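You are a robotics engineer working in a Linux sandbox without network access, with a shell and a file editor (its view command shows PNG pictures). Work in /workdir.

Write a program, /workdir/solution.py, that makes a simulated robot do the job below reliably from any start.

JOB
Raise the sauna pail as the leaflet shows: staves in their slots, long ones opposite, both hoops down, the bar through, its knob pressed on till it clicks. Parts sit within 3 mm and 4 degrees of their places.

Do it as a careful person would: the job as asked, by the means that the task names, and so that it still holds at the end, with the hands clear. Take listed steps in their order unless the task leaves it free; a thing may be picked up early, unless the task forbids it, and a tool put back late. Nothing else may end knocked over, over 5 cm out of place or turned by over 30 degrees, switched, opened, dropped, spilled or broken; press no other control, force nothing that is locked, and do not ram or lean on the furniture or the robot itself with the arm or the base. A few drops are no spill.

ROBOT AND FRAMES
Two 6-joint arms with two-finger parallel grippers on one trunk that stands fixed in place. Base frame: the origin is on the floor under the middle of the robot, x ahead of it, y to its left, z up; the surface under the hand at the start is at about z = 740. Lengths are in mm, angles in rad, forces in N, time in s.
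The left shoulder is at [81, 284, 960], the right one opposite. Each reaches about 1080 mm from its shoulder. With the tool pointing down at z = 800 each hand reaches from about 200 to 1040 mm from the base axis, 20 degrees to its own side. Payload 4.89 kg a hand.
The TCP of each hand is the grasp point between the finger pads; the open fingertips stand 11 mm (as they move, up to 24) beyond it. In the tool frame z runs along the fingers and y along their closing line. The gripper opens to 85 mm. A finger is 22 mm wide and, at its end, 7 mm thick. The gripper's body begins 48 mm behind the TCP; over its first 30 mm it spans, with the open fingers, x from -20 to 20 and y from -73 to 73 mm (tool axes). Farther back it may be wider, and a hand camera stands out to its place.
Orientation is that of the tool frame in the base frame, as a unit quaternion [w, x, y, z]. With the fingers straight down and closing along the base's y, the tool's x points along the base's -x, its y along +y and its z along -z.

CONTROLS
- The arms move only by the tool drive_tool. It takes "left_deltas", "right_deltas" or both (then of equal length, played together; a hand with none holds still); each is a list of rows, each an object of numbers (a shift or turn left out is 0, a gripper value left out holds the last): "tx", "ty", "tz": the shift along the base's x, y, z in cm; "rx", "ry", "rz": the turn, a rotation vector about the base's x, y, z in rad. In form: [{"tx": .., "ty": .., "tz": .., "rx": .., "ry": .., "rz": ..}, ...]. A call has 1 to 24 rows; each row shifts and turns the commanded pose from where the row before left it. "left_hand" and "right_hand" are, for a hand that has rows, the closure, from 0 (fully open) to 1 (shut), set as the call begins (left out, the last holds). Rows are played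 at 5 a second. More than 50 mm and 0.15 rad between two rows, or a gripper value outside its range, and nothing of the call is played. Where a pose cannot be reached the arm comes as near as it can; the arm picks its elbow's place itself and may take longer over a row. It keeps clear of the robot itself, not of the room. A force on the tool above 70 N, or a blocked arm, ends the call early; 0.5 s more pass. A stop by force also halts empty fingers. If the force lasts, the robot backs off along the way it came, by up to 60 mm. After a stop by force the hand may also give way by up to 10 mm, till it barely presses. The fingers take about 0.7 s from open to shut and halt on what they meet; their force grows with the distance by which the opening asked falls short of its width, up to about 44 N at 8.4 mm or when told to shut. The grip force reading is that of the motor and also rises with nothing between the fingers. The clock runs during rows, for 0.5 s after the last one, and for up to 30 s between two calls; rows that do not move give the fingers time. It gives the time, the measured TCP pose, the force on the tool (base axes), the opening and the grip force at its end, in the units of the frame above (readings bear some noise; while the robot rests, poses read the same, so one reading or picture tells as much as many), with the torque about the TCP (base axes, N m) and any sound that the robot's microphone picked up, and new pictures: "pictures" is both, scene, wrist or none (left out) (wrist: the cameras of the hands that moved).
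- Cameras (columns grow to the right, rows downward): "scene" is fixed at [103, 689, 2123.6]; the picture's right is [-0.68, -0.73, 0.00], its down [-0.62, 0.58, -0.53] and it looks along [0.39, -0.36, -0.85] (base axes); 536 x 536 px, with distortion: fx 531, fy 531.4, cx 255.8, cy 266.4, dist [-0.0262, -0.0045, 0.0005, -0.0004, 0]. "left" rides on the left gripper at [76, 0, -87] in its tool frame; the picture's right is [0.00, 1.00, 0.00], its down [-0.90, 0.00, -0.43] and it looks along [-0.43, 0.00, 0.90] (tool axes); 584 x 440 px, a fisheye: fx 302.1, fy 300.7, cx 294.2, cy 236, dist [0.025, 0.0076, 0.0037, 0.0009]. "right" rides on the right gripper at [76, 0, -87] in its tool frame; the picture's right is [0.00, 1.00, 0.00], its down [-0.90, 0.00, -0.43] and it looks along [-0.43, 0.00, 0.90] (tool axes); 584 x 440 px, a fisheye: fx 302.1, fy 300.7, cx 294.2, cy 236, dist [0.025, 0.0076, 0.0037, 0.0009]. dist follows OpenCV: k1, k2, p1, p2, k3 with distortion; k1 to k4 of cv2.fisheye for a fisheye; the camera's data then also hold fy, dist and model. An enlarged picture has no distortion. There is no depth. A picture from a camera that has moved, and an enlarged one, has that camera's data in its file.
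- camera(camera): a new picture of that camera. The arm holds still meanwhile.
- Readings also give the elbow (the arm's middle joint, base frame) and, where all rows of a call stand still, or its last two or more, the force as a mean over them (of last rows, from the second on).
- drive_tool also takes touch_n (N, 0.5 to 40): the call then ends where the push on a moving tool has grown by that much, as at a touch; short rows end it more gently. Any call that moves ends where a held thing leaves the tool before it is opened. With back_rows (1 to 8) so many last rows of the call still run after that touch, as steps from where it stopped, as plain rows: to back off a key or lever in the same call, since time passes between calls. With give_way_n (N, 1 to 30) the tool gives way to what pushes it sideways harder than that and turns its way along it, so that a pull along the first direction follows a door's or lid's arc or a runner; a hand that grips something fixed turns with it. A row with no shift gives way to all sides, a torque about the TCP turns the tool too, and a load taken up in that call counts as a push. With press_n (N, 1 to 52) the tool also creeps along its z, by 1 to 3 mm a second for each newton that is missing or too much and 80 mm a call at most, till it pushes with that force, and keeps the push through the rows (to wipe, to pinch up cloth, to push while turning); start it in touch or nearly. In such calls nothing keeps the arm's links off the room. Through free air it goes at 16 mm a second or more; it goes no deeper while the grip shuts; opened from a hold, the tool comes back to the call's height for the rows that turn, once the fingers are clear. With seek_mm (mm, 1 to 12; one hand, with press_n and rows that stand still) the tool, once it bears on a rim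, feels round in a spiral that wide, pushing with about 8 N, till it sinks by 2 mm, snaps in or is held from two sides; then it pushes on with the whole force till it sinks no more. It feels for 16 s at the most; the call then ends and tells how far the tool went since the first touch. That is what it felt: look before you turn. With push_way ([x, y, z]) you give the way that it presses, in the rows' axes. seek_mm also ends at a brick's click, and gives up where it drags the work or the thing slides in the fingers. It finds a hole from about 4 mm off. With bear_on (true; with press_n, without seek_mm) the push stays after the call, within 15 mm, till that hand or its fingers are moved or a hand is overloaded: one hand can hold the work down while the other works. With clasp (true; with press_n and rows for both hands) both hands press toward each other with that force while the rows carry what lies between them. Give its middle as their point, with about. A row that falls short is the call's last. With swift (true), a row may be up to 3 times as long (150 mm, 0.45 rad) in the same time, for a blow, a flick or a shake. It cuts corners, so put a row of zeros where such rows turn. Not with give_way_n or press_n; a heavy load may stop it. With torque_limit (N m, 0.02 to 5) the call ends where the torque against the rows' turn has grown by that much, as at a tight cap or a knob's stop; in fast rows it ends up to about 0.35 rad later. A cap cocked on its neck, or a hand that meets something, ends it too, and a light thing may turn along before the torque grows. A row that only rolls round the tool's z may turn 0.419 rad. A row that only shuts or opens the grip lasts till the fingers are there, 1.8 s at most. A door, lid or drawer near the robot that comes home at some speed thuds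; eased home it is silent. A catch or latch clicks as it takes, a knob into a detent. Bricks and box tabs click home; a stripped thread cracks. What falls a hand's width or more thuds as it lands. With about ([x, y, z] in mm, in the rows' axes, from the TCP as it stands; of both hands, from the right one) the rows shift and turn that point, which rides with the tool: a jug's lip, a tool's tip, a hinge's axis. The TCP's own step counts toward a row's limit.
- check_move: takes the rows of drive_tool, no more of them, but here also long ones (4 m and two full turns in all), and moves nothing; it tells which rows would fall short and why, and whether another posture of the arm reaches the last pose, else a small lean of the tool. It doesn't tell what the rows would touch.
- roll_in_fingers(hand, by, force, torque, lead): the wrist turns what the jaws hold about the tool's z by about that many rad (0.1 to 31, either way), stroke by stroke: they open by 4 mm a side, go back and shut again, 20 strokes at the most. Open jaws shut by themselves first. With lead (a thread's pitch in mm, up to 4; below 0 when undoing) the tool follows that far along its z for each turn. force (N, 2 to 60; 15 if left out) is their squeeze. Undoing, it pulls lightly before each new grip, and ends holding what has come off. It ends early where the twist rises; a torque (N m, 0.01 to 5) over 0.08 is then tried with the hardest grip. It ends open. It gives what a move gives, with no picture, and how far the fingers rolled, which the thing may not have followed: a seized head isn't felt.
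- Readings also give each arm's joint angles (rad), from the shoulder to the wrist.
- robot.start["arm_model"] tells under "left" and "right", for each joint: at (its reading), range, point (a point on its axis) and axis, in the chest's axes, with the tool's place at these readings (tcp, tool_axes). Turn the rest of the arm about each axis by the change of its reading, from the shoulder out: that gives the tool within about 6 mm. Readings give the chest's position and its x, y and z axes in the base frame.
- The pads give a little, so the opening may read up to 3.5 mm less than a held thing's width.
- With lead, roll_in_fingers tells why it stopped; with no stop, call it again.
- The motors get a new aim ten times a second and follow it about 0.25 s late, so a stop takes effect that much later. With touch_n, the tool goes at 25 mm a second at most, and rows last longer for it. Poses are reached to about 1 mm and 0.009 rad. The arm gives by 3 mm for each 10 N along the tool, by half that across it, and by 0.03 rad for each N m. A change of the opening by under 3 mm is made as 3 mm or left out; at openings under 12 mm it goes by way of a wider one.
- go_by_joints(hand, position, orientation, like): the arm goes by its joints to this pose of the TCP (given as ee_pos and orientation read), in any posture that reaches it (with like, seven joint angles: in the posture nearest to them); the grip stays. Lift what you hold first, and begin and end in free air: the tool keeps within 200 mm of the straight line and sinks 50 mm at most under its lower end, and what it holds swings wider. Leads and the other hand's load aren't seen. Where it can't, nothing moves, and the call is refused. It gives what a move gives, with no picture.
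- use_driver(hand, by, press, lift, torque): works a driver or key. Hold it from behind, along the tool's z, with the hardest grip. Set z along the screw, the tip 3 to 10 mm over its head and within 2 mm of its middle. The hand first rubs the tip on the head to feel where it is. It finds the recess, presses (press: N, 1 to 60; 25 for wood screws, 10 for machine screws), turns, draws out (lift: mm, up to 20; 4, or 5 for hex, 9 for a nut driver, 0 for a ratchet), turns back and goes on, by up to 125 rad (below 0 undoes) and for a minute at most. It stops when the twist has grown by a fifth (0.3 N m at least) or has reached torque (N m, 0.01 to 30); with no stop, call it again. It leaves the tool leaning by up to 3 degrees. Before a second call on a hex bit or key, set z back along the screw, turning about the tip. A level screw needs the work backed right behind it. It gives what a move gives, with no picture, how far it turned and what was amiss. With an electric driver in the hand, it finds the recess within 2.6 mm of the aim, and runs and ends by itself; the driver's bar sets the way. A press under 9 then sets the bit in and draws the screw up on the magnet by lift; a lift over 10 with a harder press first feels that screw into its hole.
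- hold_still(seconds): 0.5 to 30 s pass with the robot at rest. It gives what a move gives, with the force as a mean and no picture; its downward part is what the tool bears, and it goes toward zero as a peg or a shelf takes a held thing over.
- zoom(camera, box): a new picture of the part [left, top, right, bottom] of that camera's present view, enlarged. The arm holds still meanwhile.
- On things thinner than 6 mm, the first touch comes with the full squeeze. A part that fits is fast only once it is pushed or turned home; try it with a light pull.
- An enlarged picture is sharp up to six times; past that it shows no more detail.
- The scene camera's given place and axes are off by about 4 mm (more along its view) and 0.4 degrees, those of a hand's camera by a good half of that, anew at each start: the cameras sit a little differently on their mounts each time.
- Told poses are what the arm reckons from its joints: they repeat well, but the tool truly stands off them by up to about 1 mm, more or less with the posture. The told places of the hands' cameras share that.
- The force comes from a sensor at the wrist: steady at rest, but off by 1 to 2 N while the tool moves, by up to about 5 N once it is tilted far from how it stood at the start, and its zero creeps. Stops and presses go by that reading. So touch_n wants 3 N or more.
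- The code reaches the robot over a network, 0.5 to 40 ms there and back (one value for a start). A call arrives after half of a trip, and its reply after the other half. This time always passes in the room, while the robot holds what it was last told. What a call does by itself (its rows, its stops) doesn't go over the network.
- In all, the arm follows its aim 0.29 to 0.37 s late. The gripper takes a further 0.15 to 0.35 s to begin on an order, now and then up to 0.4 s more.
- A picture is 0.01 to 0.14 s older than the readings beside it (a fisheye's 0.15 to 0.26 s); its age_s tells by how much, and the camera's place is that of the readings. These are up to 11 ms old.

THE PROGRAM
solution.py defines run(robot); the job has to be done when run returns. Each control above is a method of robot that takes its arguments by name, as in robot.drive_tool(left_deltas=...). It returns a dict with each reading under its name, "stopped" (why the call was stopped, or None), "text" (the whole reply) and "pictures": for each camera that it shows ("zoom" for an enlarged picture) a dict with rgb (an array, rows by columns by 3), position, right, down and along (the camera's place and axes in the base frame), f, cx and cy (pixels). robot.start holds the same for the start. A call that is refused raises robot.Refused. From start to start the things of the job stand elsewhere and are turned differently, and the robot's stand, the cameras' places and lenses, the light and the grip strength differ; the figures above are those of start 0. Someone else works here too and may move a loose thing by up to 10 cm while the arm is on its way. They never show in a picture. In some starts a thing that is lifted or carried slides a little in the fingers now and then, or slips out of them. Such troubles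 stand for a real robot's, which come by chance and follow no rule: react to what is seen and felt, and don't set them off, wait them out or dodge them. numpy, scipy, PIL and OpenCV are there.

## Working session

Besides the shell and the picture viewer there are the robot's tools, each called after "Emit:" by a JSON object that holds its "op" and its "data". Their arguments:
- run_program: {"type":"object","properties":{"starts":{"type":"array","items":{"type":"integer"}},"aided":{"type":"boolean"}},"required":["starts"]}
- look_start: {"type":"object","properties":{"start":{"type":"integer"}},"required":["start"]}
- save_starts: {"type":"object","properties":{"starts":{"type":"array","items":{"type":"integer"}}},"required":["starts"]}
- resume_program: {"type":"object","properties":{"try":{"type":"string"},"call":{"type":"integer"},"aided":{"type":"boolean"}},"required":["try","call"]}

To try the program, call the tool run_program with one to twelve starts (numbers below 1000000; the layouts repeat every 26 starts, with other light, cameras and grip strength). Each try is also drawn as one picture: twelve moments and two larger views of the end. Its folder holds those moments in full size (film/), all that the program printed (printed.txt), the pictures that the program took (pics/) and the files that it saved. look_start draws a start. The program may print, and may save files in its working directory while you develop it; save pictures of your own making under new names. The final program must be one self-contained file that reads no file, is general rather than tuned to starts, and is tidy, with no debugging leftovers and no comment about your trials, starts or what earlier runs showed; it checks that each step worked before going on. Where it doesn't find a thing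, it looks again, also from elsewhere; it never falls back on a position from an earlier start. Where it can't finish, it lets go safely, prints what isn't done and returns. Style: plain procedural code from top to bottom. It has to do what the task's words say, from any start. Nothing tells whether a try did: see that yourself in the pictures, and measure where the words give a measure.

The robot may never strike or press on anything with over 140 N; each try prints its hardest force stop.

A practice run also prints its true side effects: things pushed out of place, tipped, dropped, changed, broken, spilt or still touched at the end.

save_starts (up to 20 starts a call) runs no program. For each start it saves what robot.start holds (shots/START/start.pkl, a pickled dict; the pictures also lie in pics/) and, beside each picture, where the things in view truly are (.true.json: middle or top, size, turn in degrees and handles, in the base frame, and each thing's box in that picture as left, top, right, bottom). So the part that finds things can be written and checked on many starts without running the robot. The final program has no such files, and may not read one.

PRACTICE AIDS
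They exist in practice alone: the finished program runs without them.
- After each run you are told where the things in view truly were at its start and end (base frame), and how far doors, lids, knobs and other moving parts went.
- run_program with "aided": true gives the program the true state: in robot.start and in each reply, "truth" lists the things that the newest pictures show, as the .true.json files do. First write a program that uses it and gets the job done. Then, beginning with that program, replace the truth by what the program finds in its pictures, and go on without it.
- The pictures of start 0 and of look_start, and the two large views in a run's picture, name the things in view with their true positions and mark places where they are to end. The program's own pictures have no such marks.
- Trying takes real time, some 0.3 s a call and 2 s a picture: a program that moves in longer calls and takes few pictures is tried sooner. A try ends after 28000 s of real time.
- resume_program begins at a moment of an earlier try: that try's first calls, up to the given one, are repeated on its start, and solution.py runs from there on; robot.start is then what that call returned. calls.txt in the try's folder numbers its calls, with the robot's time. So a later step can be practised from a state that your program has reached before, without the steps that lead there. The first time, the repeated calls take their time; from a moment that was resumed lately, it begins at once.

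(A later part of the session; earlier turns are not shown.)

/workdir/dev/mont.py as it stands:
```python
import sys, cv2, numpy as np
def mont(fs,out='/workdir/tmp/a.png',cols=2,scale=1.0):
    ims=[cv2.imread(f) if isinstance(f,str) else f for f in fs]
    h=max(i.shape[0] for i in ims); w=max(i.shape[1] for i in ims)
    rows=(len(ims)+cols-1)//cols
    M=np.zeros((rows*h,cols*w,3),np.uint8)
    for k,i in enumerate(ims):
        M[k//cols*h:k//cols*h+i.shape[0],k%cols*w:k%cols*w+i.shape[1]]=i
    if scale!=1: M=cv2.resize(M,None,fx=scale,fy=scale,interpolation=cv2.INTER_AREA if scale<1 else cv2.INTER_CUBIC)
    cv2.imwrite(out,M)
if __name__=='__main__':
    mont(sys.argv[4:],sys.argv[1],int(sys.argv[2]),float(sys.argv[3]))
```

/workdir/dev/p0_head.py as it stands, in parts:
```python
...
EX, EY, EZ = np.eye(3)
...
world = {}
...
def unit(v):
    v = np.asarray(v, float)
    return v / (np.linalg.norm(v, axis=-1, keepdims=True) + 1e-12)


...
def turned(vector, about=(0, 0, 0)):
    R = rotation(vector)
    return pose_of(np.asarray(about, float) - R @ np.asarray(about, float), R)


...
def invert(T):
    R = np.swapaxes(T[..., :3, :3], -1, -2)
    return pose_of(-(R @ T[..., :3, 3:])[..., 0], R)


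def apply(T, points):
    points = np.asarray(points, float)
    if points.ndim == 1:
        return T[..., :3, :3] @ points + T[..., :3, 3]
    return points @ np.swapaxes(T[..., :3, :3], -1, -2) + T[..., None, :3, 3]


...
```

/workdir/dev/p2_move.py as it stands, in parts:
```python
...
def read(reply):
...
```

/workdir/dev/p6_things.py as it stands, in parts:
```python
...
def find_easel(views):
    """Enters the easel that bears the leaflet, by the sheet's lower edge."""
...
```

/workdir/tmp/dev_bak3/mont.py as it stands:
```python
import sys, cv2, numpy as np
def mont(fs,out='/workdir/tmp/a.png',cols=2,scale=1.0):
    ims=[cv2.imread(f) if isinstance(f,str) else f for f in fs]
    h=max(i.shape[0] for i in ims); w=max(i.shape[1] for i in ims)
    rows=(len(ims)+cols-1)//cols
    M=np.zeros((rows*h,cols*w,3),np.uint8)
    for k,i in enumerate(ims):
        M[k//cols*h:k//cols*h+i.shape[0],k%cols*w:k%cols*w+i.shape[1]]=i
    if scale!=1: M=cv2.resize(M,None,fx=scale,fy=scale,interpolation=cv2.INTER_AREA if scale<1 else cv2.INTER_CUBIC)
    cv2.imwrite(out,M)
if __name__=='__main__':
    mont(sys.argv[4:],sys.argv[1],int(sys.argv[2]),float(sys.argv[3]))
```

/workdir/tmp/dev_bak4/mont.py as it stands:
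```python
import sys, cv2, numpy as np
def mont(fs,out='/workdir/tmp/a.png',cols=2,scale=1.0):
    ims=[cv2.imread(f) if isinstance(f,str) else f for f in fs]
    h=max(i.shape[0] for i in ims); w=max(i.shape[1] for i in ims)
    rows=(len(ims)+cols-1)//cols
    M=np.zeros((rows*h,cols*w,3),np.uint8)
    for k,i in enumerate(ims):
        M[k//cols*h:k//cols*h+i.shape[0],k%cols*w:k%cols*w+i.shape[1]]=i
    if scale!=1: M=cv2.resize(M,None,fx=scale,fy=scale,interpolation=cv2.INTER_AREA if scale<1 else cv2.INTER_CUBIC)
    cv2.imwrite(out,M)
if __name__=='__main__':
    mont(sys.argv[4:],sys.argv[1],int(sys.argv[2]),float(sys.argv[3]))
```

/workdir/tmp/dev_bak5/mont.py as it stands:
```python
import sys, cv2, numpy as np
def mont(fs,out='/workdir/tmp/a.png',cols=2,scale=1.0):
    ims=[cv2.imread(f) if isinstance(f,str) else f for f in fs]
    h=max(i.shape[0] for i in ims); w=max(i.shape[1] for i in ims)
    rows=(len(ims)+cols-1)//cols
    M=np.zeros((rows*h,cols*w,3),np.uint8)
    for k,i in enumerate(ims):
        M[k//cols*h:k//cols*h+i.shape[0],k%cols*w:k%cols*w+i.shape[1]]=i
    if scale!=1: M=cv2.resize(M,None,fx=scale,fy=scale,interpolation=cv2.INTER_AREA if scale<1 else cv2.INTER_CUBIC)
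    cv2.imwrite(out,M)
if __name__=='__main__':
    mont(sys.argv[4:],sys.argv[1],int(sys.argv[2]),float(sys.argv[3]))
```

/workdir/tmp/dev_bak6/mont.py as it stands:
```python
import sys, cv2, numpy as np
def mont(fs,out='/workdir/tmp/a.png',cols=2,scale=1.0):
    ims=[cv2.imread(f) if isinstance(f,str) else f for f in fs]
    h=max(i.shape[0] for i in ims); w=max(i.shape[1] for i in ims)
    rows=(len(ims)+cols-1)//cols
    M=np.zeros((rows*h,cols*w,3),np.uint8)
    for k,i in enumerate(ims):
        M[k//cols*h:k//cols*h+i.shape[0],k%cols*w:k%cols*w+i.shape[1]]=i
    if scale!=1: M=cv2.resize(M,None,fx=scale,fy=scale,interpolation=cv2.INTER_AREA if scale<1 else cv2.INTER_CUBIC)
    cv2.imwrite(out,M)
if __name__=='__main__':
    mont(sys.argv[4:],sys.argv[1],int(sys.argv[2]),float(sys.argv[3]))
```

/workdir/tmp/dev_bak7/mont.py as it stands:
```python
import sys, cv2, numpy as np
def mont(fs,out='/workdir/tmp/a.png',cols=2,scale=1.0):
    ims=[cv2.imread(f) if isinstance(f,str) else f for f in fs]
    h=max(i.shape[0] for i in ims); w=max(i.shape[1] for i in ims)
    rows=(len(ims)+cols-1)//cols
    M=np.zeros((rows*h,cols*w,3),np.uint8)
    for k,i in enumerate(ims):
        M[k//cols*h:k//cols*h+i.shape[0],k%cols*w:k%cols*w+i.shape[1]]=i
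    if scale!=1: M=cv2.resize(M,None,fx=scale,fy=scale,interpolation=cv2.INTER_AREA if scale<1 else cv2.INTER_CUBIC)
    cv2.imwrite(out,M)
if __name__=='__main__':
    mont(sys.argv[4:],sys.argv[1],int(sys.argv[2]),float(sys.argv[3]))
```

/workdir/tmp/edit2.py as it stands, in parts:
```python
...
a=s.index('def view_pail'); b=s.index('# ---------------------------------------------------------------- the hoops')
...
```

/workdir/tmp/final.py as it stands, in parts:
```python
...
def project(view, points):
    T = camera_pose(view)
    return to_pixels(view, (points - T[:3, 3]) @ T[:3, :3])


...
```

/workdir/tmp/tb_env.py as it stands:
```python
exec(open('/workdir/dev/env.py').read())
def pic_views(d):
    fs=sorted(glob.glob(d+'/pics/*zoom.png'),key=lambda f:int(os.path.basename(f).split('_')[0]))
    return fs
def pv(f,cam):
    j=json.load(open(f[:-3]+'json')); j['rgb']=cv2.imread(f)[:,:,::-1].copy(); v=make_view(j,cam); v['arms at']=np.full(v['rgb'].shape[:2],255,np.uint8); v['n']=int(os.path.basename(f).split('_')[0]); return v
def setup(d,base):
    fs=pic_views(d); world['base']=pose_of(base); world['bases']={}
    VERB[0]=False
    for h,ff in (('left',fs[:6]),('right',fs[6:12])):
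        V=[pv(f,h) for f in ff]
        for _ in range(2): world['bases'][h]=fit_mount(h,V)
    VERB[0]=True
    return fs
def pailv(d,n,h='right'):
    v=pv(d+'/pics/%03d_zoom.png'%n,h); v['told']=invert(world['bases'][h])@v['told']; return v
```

View /workdir/tmp/a.png

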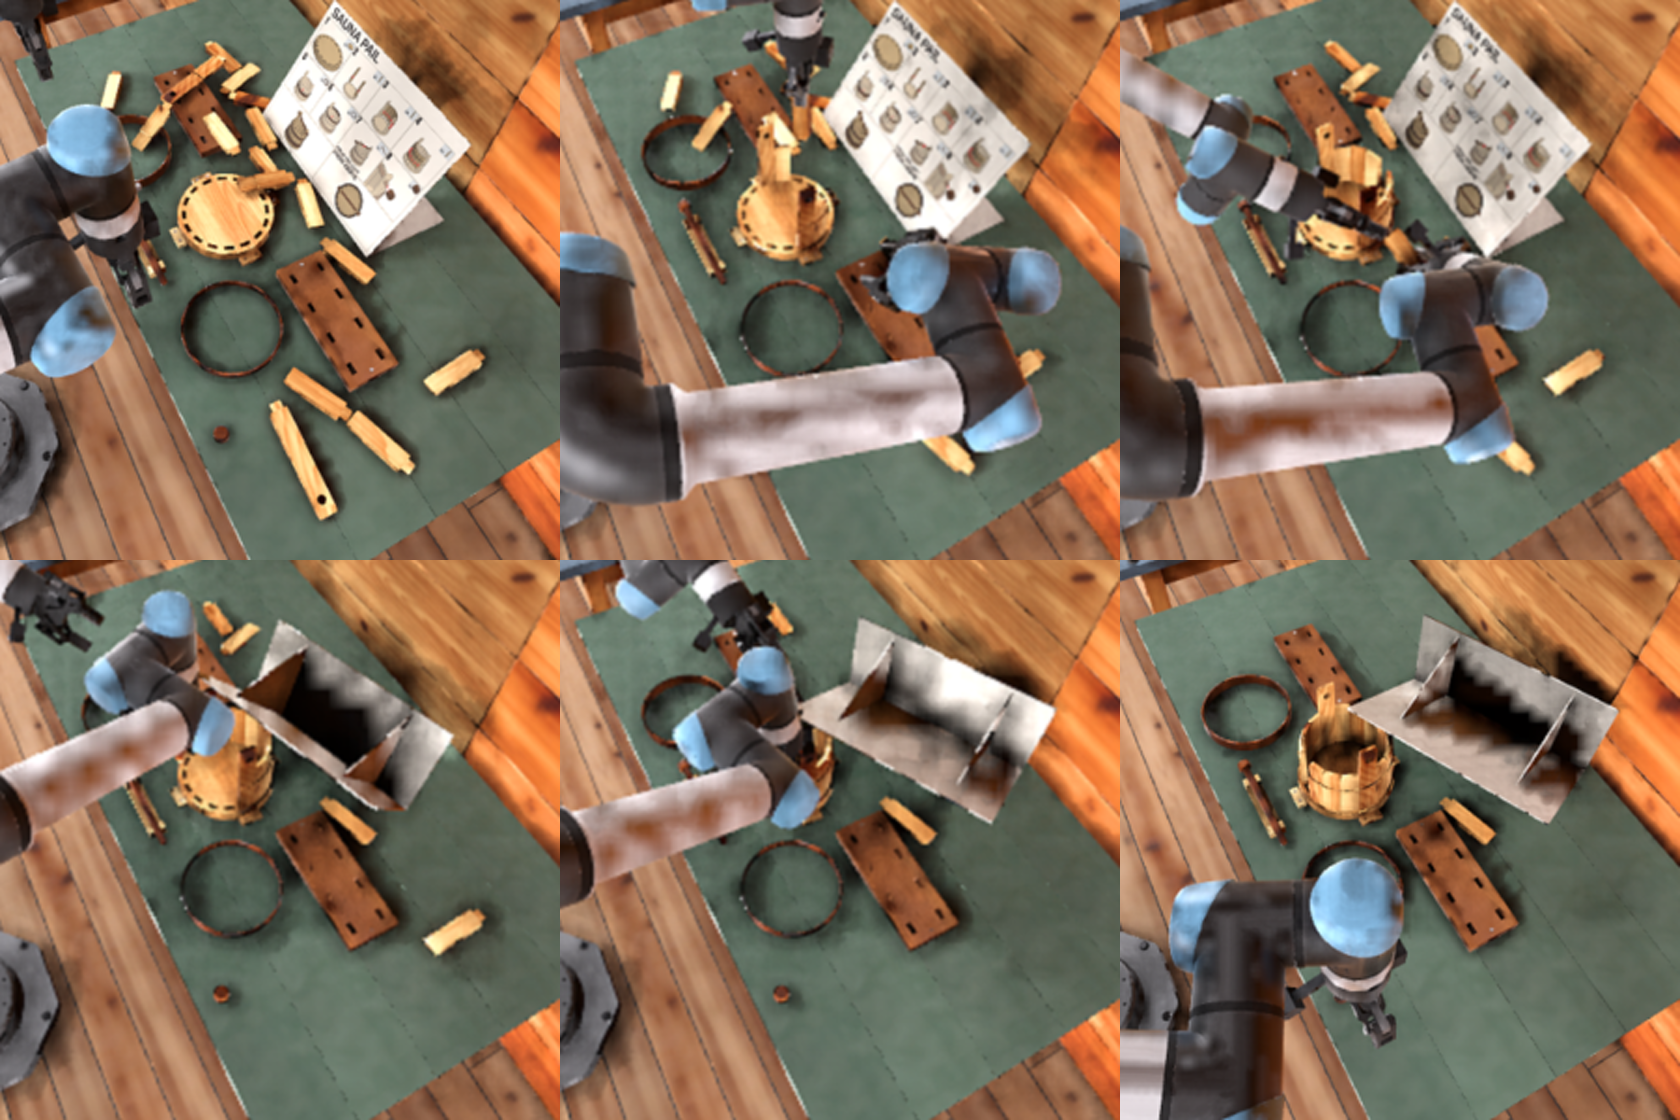

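```bash
cd /workdir && python3 - <<'E'
import cv2,numpy as np,glob,json,os,sys
sys.path.insert(0,'dev')
from mont import mont
d='runs/031_start112'
calls=[l.split() for l in open(d+'/calls.txt')]
z=[(int(c[0]),float(c[1])) for c in calls if c[3]=='zoom']
fs=sorted(glob.glob(d+'/pics/*zoom.png'),key=lambda f:int(os.path.basename(f).split('_')[0]))
print(len(z),len(fs))
ims=[]
for (n,t),f in zip(z,fs):
    if 685<t<900:
        j=json.load(open(f[:-3]+'json'))
        im=cv2.resize(cv2.imread(f),(220,220),interpolation=cv2.INTER_AREA); cv2.putText(im,'%d %.0f'%(n,t),(3,18),0,0.6,(0,255,255),2); ims.append(im)
        print(n,t,os.path.basename(f)[:3],np.round(j['position']).astype(int),np.round(j['along'],2))
mont(ims,'tmp/a.png',8,1.0)
E
```

```text
1071 1071
451 690.0 495 [ 843   64 1007] [-0.01 -0.79 -0.62]
452 690.0 496 [ 642 -130 1054] [ 0.97  0.13 -0.2 ]
454 693.6 498 [ 796 -664 1016] [-0.28  0.11 -0.95]
456 695.5 501 [ 686 -546 1016] [ 0.33 -0.4  -0.86]
458 697.2 503 [ 832 -480 1016] [-0.3  -0.58 -0.76]
461 702.3 506 [ 753 -496  913] [ 0.16 -0.4  -0.9 ]
468 713.8 513 [ 597 -171  989] [ 0.86 -0.39 -0.32]
469 713.8 514 [ 729 -300 1021] [ 0.26  0.42 -0.87]
477 727.9 522 [ 628   28 1076] [ 0.52  0.2  -0.83]
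478 727.9 523 [ 673 -162 1053] [ 0.46  0.58 -0.68]
488 742.4 534 [ 644   -9 1038] [ 0.51  0.21 -0.83]
489 742.5 535 [ 673 -162 1053] [ 0.46  0.58 -0.68]
491 746.0 537 [ 972 -333 1015] [-0.47  0.15 -0.87]
493 748.3 539 [ 826 -266 1016] [ 0.32 -0.27 -0.91]
495 750.2 541 [ 935 -149 1016] [-0.19 -0.48 -0.86]
498 758.2 544 [ 941 -333  913] [-0.08  0.43 -0.9 ]
506 767.8 552 [ 959 -376 1134] [-0.23  0.44 -0.87]
508 769.8 554 [ 780 -277 1134] [ 0.33  0.4  -0.86]
511 774.5 558 [ 908 -117 1134] [-0.27 -0.19 -0.94]
513 782.1 560 [ 990  271 1016] [-0.28  0.26 -0.92]
515 784.4 562 [ 866  372 1016] [ 0.33 -0.35 -0.88]
517 786.3 564 [1001  458 1017] [-0.27 -0.45 -0.85]
520 791.8 567 [946 440 914] [ 0.11 -0.42 -0.9 ]
531 809.4 578 [ 966  234 1135] [-0.19  0.25 -0.95]
533 811.7 580 [ 818  375 1136] [ 0.34 -0.35 -0.87]
535 813.6 582 [ 982  497 1135] [-0.19 -0.45 -0.88]
537 819.2 585 [ 970  236 1135] [-0.19  0.25 -0.95]
539 821.5 587 [ 822  376 1135] [ 0.34 -0.35 -0.87]
541 823.4 589 [ 950  496 1136] [-0.2  -0.53 -0.83]
544 831.8 592 [888 273 913] [ 0.32 -0.29 -0.9 ]
551 843.8 599 [ 754  -31 1038] [-0.1   0.84 -0.53]
552 843.8 600 [818 280 939] [-0.36 -0.8  -0.47]
560 859.7 608 [ 615  -22 1080] [ 0.35  0.34 -0.87]
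561 859.7 609 [ 495  183 1052] [ 0.47 -0.81 -0.35]
570 878.2 619 [ 609    8 1089] [ 0.74 -0.14 -0.65]
572 880.5 621 [ 789   98 1088] [ 0.04 -0.19 -0.98]
574 882.0 623 [ 758  -72 1088] [ 0.13  0.38 -0.92]
576 883.9 625 [ 609 -162 1088] [ 0.62  0.37 -0.7 ]
578 887.0 627 [ 666 -132 1135] [ 0.21  0.61 -0.77]
580 888.9 629 [ 578   85 1134] [ 0.58 -0.04 -0.81]
582 891.4 631 [ 813   98 1134] [-0.39  0.1  -0.92]
584 899.2 633 [ 616  -24 1080] [ 0.34  0.36 -0.87]
585 899.2 634 [ 495  184 1052] [ 0.87 -0.29 -0.4 ]
```

View /workdir/tmp/a.png

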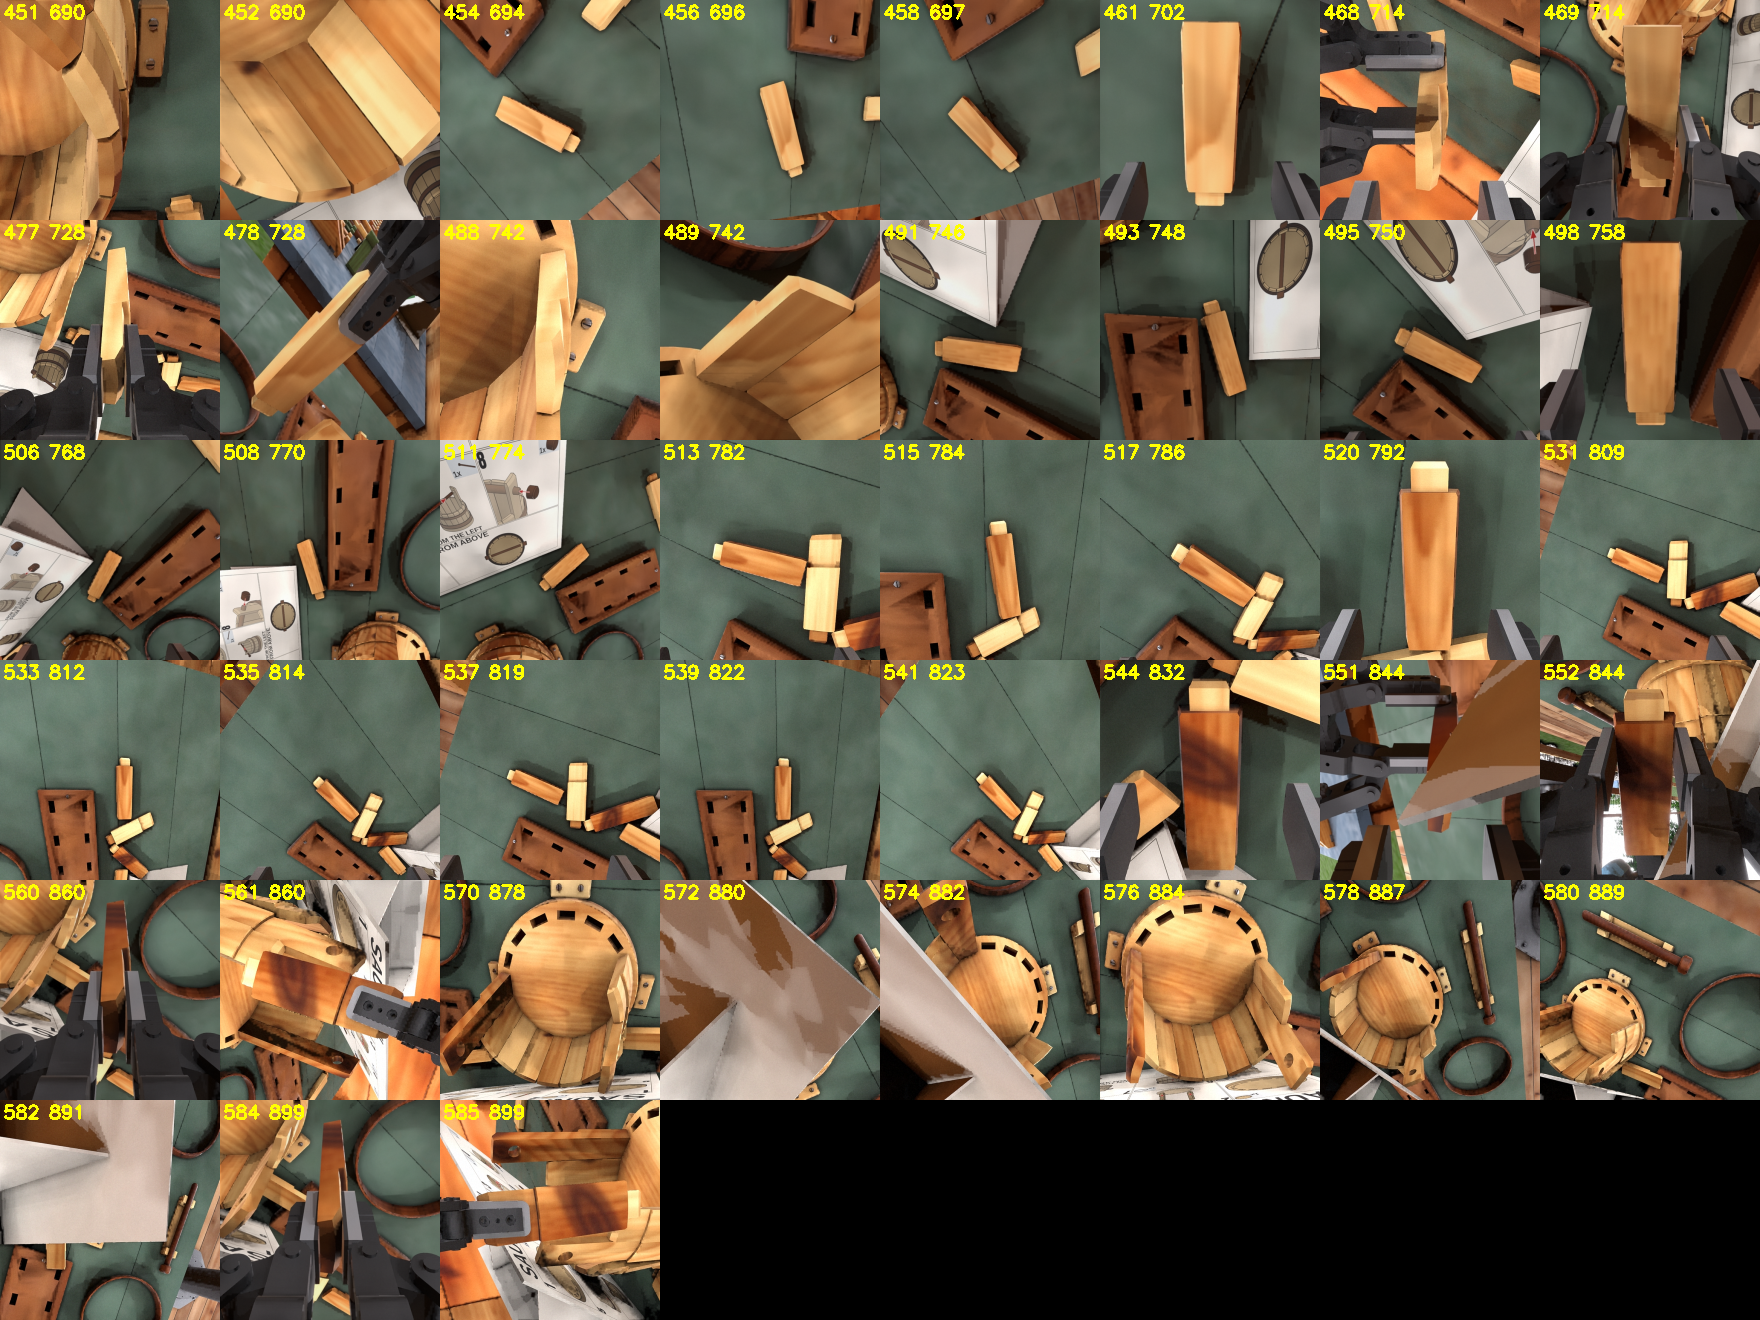

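```bash
cd /workdir; grep -n -i "easel\|sheet" dev/p*.py | cut -c1-170; python3 - <<'E'
import re
def show(f,*ns):
    s=open('/workdir/dev/'+f).read()
    for n in ns:
        m=re.search(r'^def %s\(.*?(?=^def |\Z)'%n,s,re.S|re.M)
        print(m.group(0).rstrip()+'\n' if m else n+' none')
show('p6_things.py','find_easel')
show('p2_move.py','find_route','route_rows','follow','travel')
show('p8_stave.py','take_stock')
E
```

```text
dev/p5_find.py:380:    inside = box_gaps(np.hstack([core, np.zeros((len(core), 1))]), world["fixed"] + world["easel"] + standing, 1.0) < -1
dev/p6_things.py:160:def find_easel(views):
dev/p6_things.py:161:    """Enters the easel that bears the leaflet, by the sheet's lower edge."""
dev/p6_things.py:167:        world["sheet"] = T
dev/p6_things.py:168:        world["easel"] = [box(T @ turned(np.pi / 6 * EY), (0, -216, -20), (100, 216, 302)),
dev/p6_things.py:170:    trace("easel", round(score, 2), T[:3, 3] - world["base"][:3, 3], T[1, 0])  #DEV
dev/p6_things.py:173:def easel_moved(views):
dev/p6_things.py:178:    seen = mosaic(views, lambda rgb: paper(rgb) * (rgb[..., 0] < 252), apply(world["sheet"], spots), 2)
dev/p7_plan.py:30:    return world["fixed"] + world["easel"] + world["bumps"] + things
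dev/p8_stave.py:57:    find_easel(views)
dev/p8_stave.py:84:    if holder() is None and easel_moved(views):
dev/p8_stave.py:85:        trace("easel moved", views[0]["n"])  #DEV
dev/p8_stave.py:86:        find_easel([view for _, _, some in survey(robot) for view in some])
dev/p8_stave.py:661:    world["sheet"] = pose_of(world["base"][:3, 3] + [180, 0, -BASE_HEIGHT])
dev/p8_stave.py:662:    world["easel"] = [box(world["sheet"], (0, -330, 0), (270, 330, 264))]
def find_easel(views):
    """Enters the easel that bears the leaflet, by the sheet's lower edge."""
    points, along = area(world["base"][:3, 3] + 90 * EX, np.array([460, 760]), TABLE), np.arange(-200, 201, 10)
    score, T = matches(mosaic(views, paper, points), points, level_spots([3, 7, 14, 25], along),
                       np.vstack([level_spots([-3, -8], along), level_spots([3, 7, 14], [-228, -222, 222, 228])]),
                       np.radians(np.arange(-40, 41, 1.0)), 1)[0]
    if score > 0.3:
        world["sheet"] = T
        world["easel"] = [box(T @ turned(np.pi / 6 * EY), (0, -216, -20), (100, 216, 302)),
                          box(T, (110, -216, 0), (300, 216, 180))]
    trace("easel", round(score, 2), T[:3, 3] - world["base"][:3, 3], T[1, 0])  #DEV

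def find_route(hand, goal, boxes, apart=None):
    """Postures that lead clear of the boxes to the posture goal, and by apart more, if given, of the other arm."""
    start = posture(hand)

    def gaps(q):
        gap = room_gap(hand, q, boxes)
        return gap if apart is None else np.minimum(gap, arm_gap(hand, q) - apart)

    def raised(q):
        T = forward(hand, q)[0][0]
        ways = [T @ shift(z=-50), shift(z=60) @ T, shift(-40, 0, 140) @ T, shift(-90, 80 * SIDE[hand], 100) @ T]
        return [[]] + [[a] for a in inverse(hand, np.array(ways)) if within_limits(a) and np.abs(a - q).max() < 1]

    middle = (start + goal) / 2
    rest = np.append(inverse(hand, rest_pose(hand))[0, :5], middle[5])
    middles = [[], [middle + [0, -0.2, 0, -0.2, 0, 0]], [middle + [0, -0.45, 0.1, -0.35, 0, 0]], [rest]]
    routes = [[start] + a + b + c + [goal] for a in raised(start) for b in middles for c in raised(goal)]
    at_ends = gaps(np.array([start, goal]))
    routes.sort(key=lambda route: along_route(route, 0.0)[1])
    for (most, rise), route in itertools.product(((15, 40), (10, 4)), routes):
        way = along_route(route, 0.0)[1]
        t = np.linspace(0, 1, int(way / 0.07) + 3)
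        wanted = np.minimum(most, np.minimum(at_ends[0] + rise * way * t, at_ends[1] + rise * way * (1 - t)) - 1)
        q = along_route(route, t)[0]
        if all((gaps(q[k::4]) >= wanted[k::4]).all() for k in (2, 0, 1, 3) if len(q) > k):
            return route
    return None

def route_rows(routes):
    """The routes as equally many postures, one for each row, with a row at rest in each corner."""
    legs = {hand: list(zip(route, route[1:])) for hand, route in routes.items()}
    counts = {hand: np.array([rows_needed(hand, *leg) for leg in legs[hand]]) for hand in routes}
    total = max((some + 1).sum() for some in counts.values())
    for some in counts.values():
        some[some.argmax()] += total - (some + 1).sum()
    return {hand: np.concatenate([eased(*leg, count) for leg, count in zip(legs[hand], some)])
            for hand, some in counts.items()}

def follow(robot, routes, goals, widths, still):
    """Plays the routes. Fingers take their new opening on the way if there is room all along, else at its end."""
    paths = {hand: list(forward(hand, q[:-1])[0][1:]) + [goals[hand]] for hand, q in route_rows(routes).items()}
    early, late = {}, {}
    for hand in [hand for hand in routes if hand in widths]:
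        q = along_route(routes[hand], np.linspace(0, 1, 30))[0]
        tight = abs(widths[hand] - arms[hand]["width"]) > 3 and room_gap(hand, q, obstacles(), widths[hand]).min() < 12
        (late if tight else early)[hand] = widths[hand]
    reply = drive(robot, paths, early, still=still, swift=True)
    if reply["stopped"] or any(length((arms[hand]["pose"] - goals[hand])[:3, 3]) > 6 for hand in paths):
        return False
    for hand, width in late.items():
        trace("   late width", hand, width)  #DEV
        set_width(robot, hand, width)
    return True

def travel(robot, goals, widths=None, still=1):
    """Takes one hand or both through free air to tool poses. Tells whether they got there.

    Both go at once if they can, else one after the other; a hand that is in the way goes to its rest pose first.
    """
    widths, boxes = widths or {}, obstacles()
    ends = {hand: inverse(hand, T)[0] for hand, T in goals.items()}
    if not all(wrist_clear(q) for q in ends.values()):
        return False
    if len(goals) == 2:
        routes = {hand: find_route(hand, ends[hand], boxes) for hand in HANDS}
        if all(routes.values()):
            q = route_rows(routes)
            gaps = arm_gap("left", q["left"], q["right"])
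            if gaps.min() > min(45, gaps[0] - 2, gaps[-1] - 2):
                return follow(robot, routes, goals, widths, still)
    waiting = list(goals)
    movable = [hand for hand in sorted(HANDS, key=lambda hand: hand in goals) if not arms[hand]["engaged"]]
    while waiting:
        moves = [(hand, goals[hand]) for hand in waiting] + [(hand, rest_pose(hand)) for hand in movable]
        for (apart, spare), (hand, T) in itertools.product(((25, 60), (10, 15)), moves):
            end, idle = inverse(hand, T)[0], OTHER[hand] in movable and OTHER[hand] not in goals
            route = find_route(hand, end, boxes, apart) if arm_gap(hand, end)[0] > (spare if idle else 15) else None
            if route:
                break
        else:
            trace("travel failed", {h: T[:3, 3] for h, T in goals.items()}, ends, world["calls"]); world["goals"] = goals; snapshot()  #DEV
            return False
        arrives = T is goals.get(hand)
        if not follow(robot, {hand: route}, {hand: T}, widths if arrives else {}, still):
            trace("travel cut short", hand, T[:3, 3], world["calls"])  #DEV
            return False
        waiting = [other for other in waiting if other != hand] + [hand] * (hand in goals and not arrives)
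        movable = [other for other in movable if arrives or other != hand]
    return True

def take_stock(robot, rows=2):
    """Surveys the bench and enters all that stands or lies on it."""
    patches = survey(robot, rows)
    views = [view for _, _, some in patches for view in some]
    if not world["fixed"]:
        find_fixed(views)
    find_easel(views)
    found = [stave for centre, radius, some in patches for stave in find_staves(
        some, centre, radius, [view for other, _, more in patches if other is not centre for view in more])
        ] if len(world["placed"]) < SLOTS else []
    world["staves"], world["fresh"] = [], []
    for stave in sorted(found, key=lambda stave: -stave["grade"]):
        if not any(clash(other, stave) for other in world["staves"]):
            world["staves"].append(stave)
    trace("survey", len(world["staves"]), "views", views[0]["n"], [(s["kind"][0], *stave_centre(s).round().tolist(), round(float(s["grade"]), 2)) for s in world["staves"]])  #DEV
    for name in MODELS:
        if name not in world["fitted"]:
            guesses = level_guesses(name, views, world["base"][:3, 3] + 60 * EX, np.array([360, 680]))
            grade, T = find_thing(name, views, guesses)
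            if grade > 0.5:
                world["things"][name] = T
```

```bash
cd /workdir && cat > solution.py <<'E'
import pickle, cv2
def run(robot):
    s = robot.start
    print({k: s[k] for k in s if k.startswith(("left_", "right_", "clock", "stopped"))})
    pickle.dump({k: v for k, v in s.items() if k != "pictures"}, open("start.pkl", "wb"))
    for c in ("scene", "left", "right"):
        robot.camera(camera=c)
    robot.zoom(camera="scene", box=[200, 60, 420, 280])
E
```

```text
(no output)
```

Emit:
{"op": "resume_program", "data": {"try": "031_start112", "call": 549}}

```text
start 112: the program ran to its end; ended at 840 s after 4 calls; force stops 0; side effects: pail stave15 is still touched; picture: runs/032_start112/film.png
truly, at the start (base frame, mm): long stave middle [654.0, -523.0, 747.0], turned 33.0 degrees; short stave middle [928.0, -99.0, 747.0], turned 164.0 degrees; short stave middle [733.0, -450.0, 747.0], turned 26.0 degrees; short stave middle [783.0, -566.0, 747.0], turned 18.0 degrees; short stave middle [923.0, -248.0, 747.0], turned 17.0 degrees; short stave middle [971.0, -524.0, 747.0], turned -87.0 degrees; short stave middle [897.0, 22.0, 747.0], turned -179.0 degrees; short stave middle [870.0, -23.0, 768.0], turned 17.0 degrees; long stave middle [866.0, 310.0, 769.0], turned 3.0 degrees; short stave middle [969.0, 282.0, 747.0], turned -158.0 degrees; short stave middle [967.0, 369.0, 747.0], turned 10.0 degrees; short stave middle [940.0, 120.0, 747.0], turned 175.0 degrees; short stave middle [685.0, 386.0, 747.0], turned -32.0 degrees; short stave middle [721.0, 222.0, 769.0], turned -159.0 degrees; short stave middle [966.0, 200.0, 747.0], turned 44.0 degrees; short stave middle [846.0, 129.0, 769.0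], turned 3.0 degrees
truly, at the end (base frame, mm): long stave middle [760.0, 34.0, 845.0], turned 90.0 degrees; short stave middle [792.0, 27.0, 810.0], turned 68.0 degrees; short stave middle [844.0, -51.0, 810.0], turned 0.0 degrees; short stave middle [728.0, 27.0, 810.0], turned 112.0 degrees; short stave middle [923.0, -248.0, 747.0], turned 17.0 degrees; short stave middle [971.0, -524.0, 747.0], turned -87.0 degrees; short stave middle [792.0, -128.0, 810.0], turned -67.0 degrees; short stave middle [819.0, 9.0, 810.0], turned 45.0 degrees; long stave middle [760.0, -134.0, 845.0], turned -90.0 degrees; short stave middle [969.0, 282.0, 747.0], turned -157.0 degrees; short stave middle [954.0, 369.0, 747.0], turned 0.0 degrees; short stave middle [925.0, 117.0, 747.0], turned 3.0 degrees; short stave middle [820.0, -110.0, 810.0], turned -45.0 degrees; short stave middle [838.0, -82.0, 810.0], turned -22.0 degrees; short stave middle [966.0, 200.0, 822.0], turned 51.0 degrees; short stave middle [838.0, -18.0, 810.0], turned 23.0 degrees
{'stopped': None, 'clock': 840.1, 'left_ee_pos': [943.9, 220.5, 840.2], 'left_orientation': [0.006, 0.392, 0.92, 0.014], 'left_ft_force': [0.4, 0.7, -0.3], 'left_moment': [-0.06, 0.05, -0.01], 'left_width': 34.0, 'left_grip_force': 34.5, 'left_joint angles': [0.08, 1.229, 0.0, 0.4, 1.649, 1.595, -0.726], 'left_elbow': [458.9, 380.9, 1102.9], 'right_ee_pos': [539.6, -500.6, 1039.9], 'right_orientation': [-0.002, -0.002, 1.0, -0.001], 'right_ft_force': [0.6, 0.4, 0.6], 'right_moment': [-0.05, 0.09, -0.03], 'right_width': 85.1, 'right_grip_force': 0.1, 'right_joint angles': [-0.445, -0.024, 0.0, 1.861, 1.834, 1.573, -0.449], 'right_elbow': [54.0, -409.0, 1384.9]}
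```

```bash
cd /workdir && cp tmp/final_031.py solution.py; ls runs/032*/pics | tail; python3 - <<'E'
import cv2,glob,sys
sys.path.insert(0,'dev')
import numpy as np
fs=sorted(glob.glob('runs/032_start112/pics/*.png'))[-4:]
print(fs)
ims=[cv2.resize(cv2.imread(f),None,fx=1,fy=1) for f in fs]
ims=[cv2.resize(i,(int(i.shape[1]*500/i.shape[0]),500)) for i in ims]
a=np.hstack([ims[0],ims[1]]); b=np.hstack([ims[3],ims[2]])
cv2.imwrite('tmp/a.png',np.vstack([a,b]))
E
```

```text
599_scene.json
599_scene.png
600_left.json
600_left.png
601_right.json
601_right.png
602_zoom.json
602_zoom.png
['runs/032_start112/pics/599_scene.png', 'runs/032_start112/pics/600_left.png', 'runs/032_start112/pics/601_right.png', 'runs/032_start112/pics/602_zoom.png']
```

View /workdir/tmp/a.png

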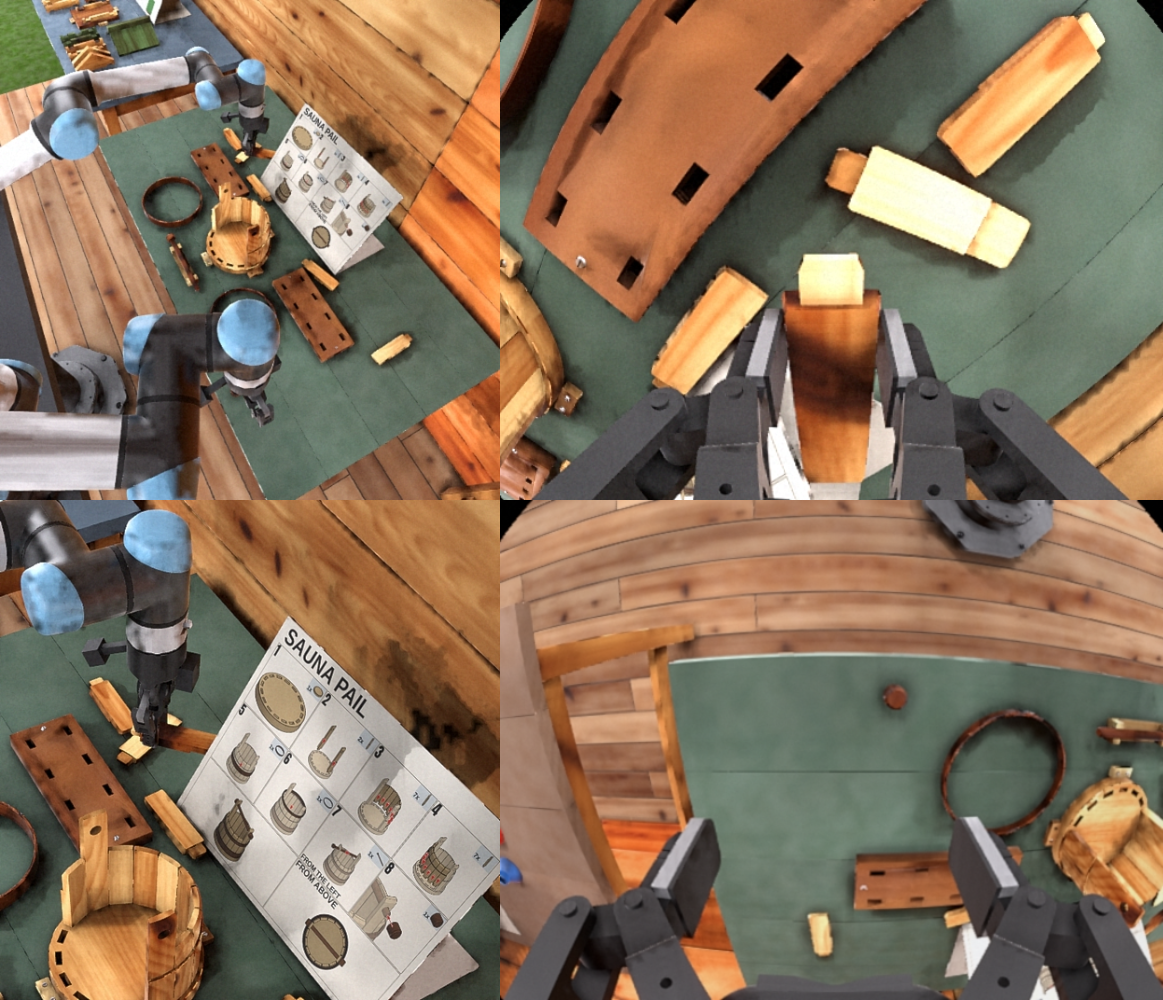

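```bash
cd /workdir; python3 - <<'E'
import re
def show(f,*ns):
    s=open('/workdir/dev/'+f).read()
    for n in ns:
        m=re.search(r'^def %s\(.*?(?=^def |\Z)'%n,s,re.S|re.M)
        print(m.group(0).rstrip()+'\n' if m else n+' none')
show('p1_kin.py','room_gap','box_gaps')
show('p7_plan.py','obstacles','scene_boxes','plan_pick','best_grasp')
show('p8_stave.py','hold','load_balls')
E
cat > tmp/te.py <<'E'
exec(open('/workdir/tmp/tb_env.py').read())
d='/workdir/runs/031_start112'
fs=setup(d,[760,-50,764])
V=[]
for f in fs[12:36]:
    j=json.load(open(f[:-3]+'json'))
    V.append(pv(f,'left' if j['position'][1]>0 else 'right'))
find_easel(V)
T=world['sheet']; print(T.round(2))
s=pickle.load(open('/workdir/runs/032_start112/start.pkl','rb'))
ax=unit(np.array([966-943.9,200-220.5,0])); ac=np.cross(EZ,ax)
for z in (747,822):
  c=np.array([966,200,z])
  print([apply(invert(T),c+a*ax+b*ac).round(0).tolist() for a in (-61,61) for b in (-17,17)])
ims=[]
for n,h in ((592,'left'),(589,'left'),(585,'left')):
    v=pv(d+'/pics/%03d_zoom.png'%n,h); im=v['rgb'][:,:,::-1].copy()
    P=apply(T@turned(np.pi/6*EY),np.array([[0,100,0],[0,210,0],[0,210,60]]))
    cv2.polylines(im,[project(v,P).astype(np.int32)],False,(0,0,255),1); ims.append(im)
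cv2.imwrite('/workdir/tmp/a.png',np.hstack(ims))
E
python3 tmp/te.py 2>&1 | tail -12
```

```text
def room_gap(hand, q, boxes, width=None):
    """Least gap of the arm in postures q to the table, the boxes and itself."""
    balls = arm_balls(hand, q, width)
    gaps = np.minimum(box_gaps(balls, boxes), balls[..., 2] - balls[..., 3] - TABLE).min(1)
    return np.minimum(gaps, ball_gap(balls[:, :17], balls[:, 25:]) - 10)

def box_gaps(balls, boxes, far=30.0):
    """Gap of each ball to the nearest box, up to far."""
    flat = balls.reshape(-1, 4)
    gaps = np.full(len(flat), far)
    low, high = (flat[:, :3] - flat[:, 3:]).T.copy(), (flat[:, :3] + flat[:, 3:]).T.copy()
    lowest, highest = low.min(1, initial=np.inf), high.max(1, initial=-np.inf)
    for T, half in boxes:
        extent = np.abs(T[:3, :3]) @ half + far
        start, end = T[:3, 3] - extent, T[:3, 3] + extent
        if (lowest < end).all() and (highest > start).all():
            near = np.flatnonzero((low < end[:, None]).all(0) & (high > start[:, None]).all(0))
            d = np.abs((flat[near, :3] - T[:3, 3]) @ T[:3, :3]) - half
            gap = length(np.maximum(d, 0)) + np.minimum(d.max(1, initial=-np.inf), 0) - flat[near, 3]
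            gaps[near] = np.minimum(gaps[near], gap)
    return gaps.reshape(balls.shape[:-1])

def obstacles():
    """What a travelling arm keeps clear of: a layer over the bench and whatever stands out of it."""
    layer = box(np.eye(4), (0, -1500, TABLE), (2000, 1500, TABLE + world["layer"]))
    tall = [(T, half) for T, half in scene_boxes() if box_top(T, half) > TABLE + world["layer"]]
    return [layer] + tall

def scene_boxes(*left_out):
    """Boxes round everything on the bench but the staves, or the things by name, that are left out."""
    staves = [stave for stave in world["staves"] if not any(stave is other for other in left_out)] + in_slots()
    things = [part for name, T in world["things"].items() if name not in left_out for part in thing_boxes(name, T)]
    things += [part for stave in staves for part in stave_boxes(stave)]
    return world["fixed"] + world["easel"] + world["bumps"] + things

def plan_pick(stave, hands, boxes):
    """The best way to pick a stave up: its cost, hand, tool pose, opening and the width to be felt."""
    S, top, best = stave["pose"], TOP[stave["kind"]], {"cost": np.inf}
    upright = abs(S[2, 2]) > 0.8
    for axis, width in ((1, 35.0), (0, 12.0)):
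        if abs(S[2, axis]) > 0.75:
            continue
        if upright:
            places, depths = np.array([top - 12, top - 36] if S[2, 2] > 0 else [8, 32]), [12, 5, 0, -4]
        else:
            places, depths = np.arange(8, top - 6, 10), [9, 6.1, 5, 3.5, 1.5, -1, -3.5] if axis else [12, 6, 0, -6]
        place, aside, pitch, roll, side, depth = grid(
            places, [0, -7, 7] if upright else [0], np.radians([0, -12, 12, -25, 25, -38, 38, -50, 50]),
            np.radians([0, -6, 6, -12, 12] + ([-25, 25] if abs(S[2, axis]) > 0.2 else [])), [1, -1], depths)
        closing, points = S[:3, axis], apply(S, place[:, None] * EZ) + aside[:, None] * S[:3, 1 - axis]
        down = unit(closing * closing[2] - EZ)
        lean = rotation(roll[:, None] * np.cross(closing, down))
        along = lean @ rotation(pitch[:, None] * closing) @ down
        T = tool_on(points, along, lean @ closing * side[:, None], width, depth)
        bite = depth + (7 if axis else 17) + 8 * np.abs(np.sin(pitch)) - 17 * np.abs(np.sin(roll)) * axis
        cost = ((pitch / 0.6) ** 2 + (roll / 0.17) ** 2 + 1 - along[:, 2] ** 2
                + np.where(bite < 5, np.inf, np.clip(13.5 - bite, 0, None) ** 2 / 16))
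        if upright:
            cost += axis + 2 * (place != places[0]) + (12 - depth) / 4 + np.abs(aside) / 4
        else:
            cost += ((place - 0.42 * top) / 30) ** 2 + 2 * (place > top - 48)
        for spare in (20, 11):
            if best["cost"] > cost.min() + 1.5 + (spare < 15):
                total, hand, k = best_grasp(T, cost + (spare < 15), width + spare, width, hands,
                                            boxes, stave_boxes(stave))
                if total < best["cost"]:
                    best = {"cost": total, "hand": hand, "tool": T[k], "opening": width + spare, "width": width}
                    best["info"] = (place[k], np.degrees([pitch[k], roll[k]]).round(), depth[k], aside[k])  #DEV
    return best

def best_grasp(T, cost, opening, width, hands, boxes, own=(), least=1.0):
    """The cheapest of the tool poses T that a hand reaches with its fingers clear: cost, hand, index.

    The fingers are open to opening on their way, and shut to width; own are boxes round the thing itself.
    For each hand that may do it, hands holds an extra cost.
    """
    tips, shut = hand_balls(opening)[:60], hand_balls(width)[:60]
    tips, shut = tips[tips[:, 2] > fingertip(opening) - 9], shut[shut[:, 2] > fingertip(width) - 4]
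    costs = np.array([np.where(reaches(hand, T, approach(T)[0]), cost + 0.25 * strain(hand, T) + extra, np.inf)
                      for hand, extra in hands.items()])
    k = np.flatnonzero(np.isfinite(costs.min(0)))
    k = k[box_gaps(carried_balls(T[k], shut), [BENCH] + boxes, 1.0).min(1) > 0.7]
    gap = box_gaps(carried_balls(T[k], tips), boxes, 5.0).min(1)
    k, gap = k[gap > least], gap[gap > least]
    costs = costs[:, k] + 0.12 * (5 - gap) ** 2
    order = np.argsort(costs, axis=None)[:1500]
    for first in range(0, len(order), 30):
        rows, columns = np.unravel_index(order[first:first + 30], costs.shape)
        clear = np.isfinite(costs[rows, columns])
        for step in reversed(approach(T[k[columns]])):
            clear[clear] = hand_gap(step[clear], opening, [BENCH] + boxes + list(own)) > least
        for row, column in zip(rows[clear], columns[clear]):
            hand = list(hands)[row]
            balls = np.concatenate([link_balls(forward(hand, inverse(hand, T[k[column]]))[1])[0],
                                    carried_balls(T[k[column]], hand_balls(opening)[-8:])])
            if box_gaps(balls, [BENCH] + boxes).min() > 6:
                return costs[row, column], hand, k[column]
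    return np.inf, None, None

def hold(hand, kind, grip, width, lead=0.03):
    """Notes that the hand holds a thing whose pose in the tool frame is grip.

    By lead the pictures so far favour this way round of the thing over the others.
    """
    arms[hand]["held"] = {"kind": kind, "grip": grip, "width": width, "lead": lead}
    arms[hand]["load"] = carried_balls(grip, load_balls(kind))

def load_balls(kind):
    if kind in HOOP_SIZES:
        return np.hstack([circle(93)[::4] + 10 * EZ, np.full((24, 1), 16)])
    if kind in STAVES:
        return np.stack(grid([0], [-9, 9], np.append(np.arange(-2, TOP[kind] - 8, 12), TOP[kind] - 8), [11]), -1)
    return np.stack(grid([0], [0], np.arange(-9, BAR_LENGTH, 12) if kind == "bar" else [10], [12]), -1)

easel 0.77 [204.  -2. -24.] 0.0
[[  1.   0.   0. 964.]
 [  0.   1.   0. -52.]
 [  0.   0.   1. 740.]
 [  0.   0.   0.   1.]]
[[-54.0, 281.0, 7.0], [-31.0, 306.0, 7.0], [35.0, 198.0, 7.0], [58.0, 223.0, 7.0]]
[[-54.0, 281.0, 82.0], [-31.0, 306.0, 82.0], [35.0, 198.0, 82.0], [58.0, 223.0, 82.0]]
```

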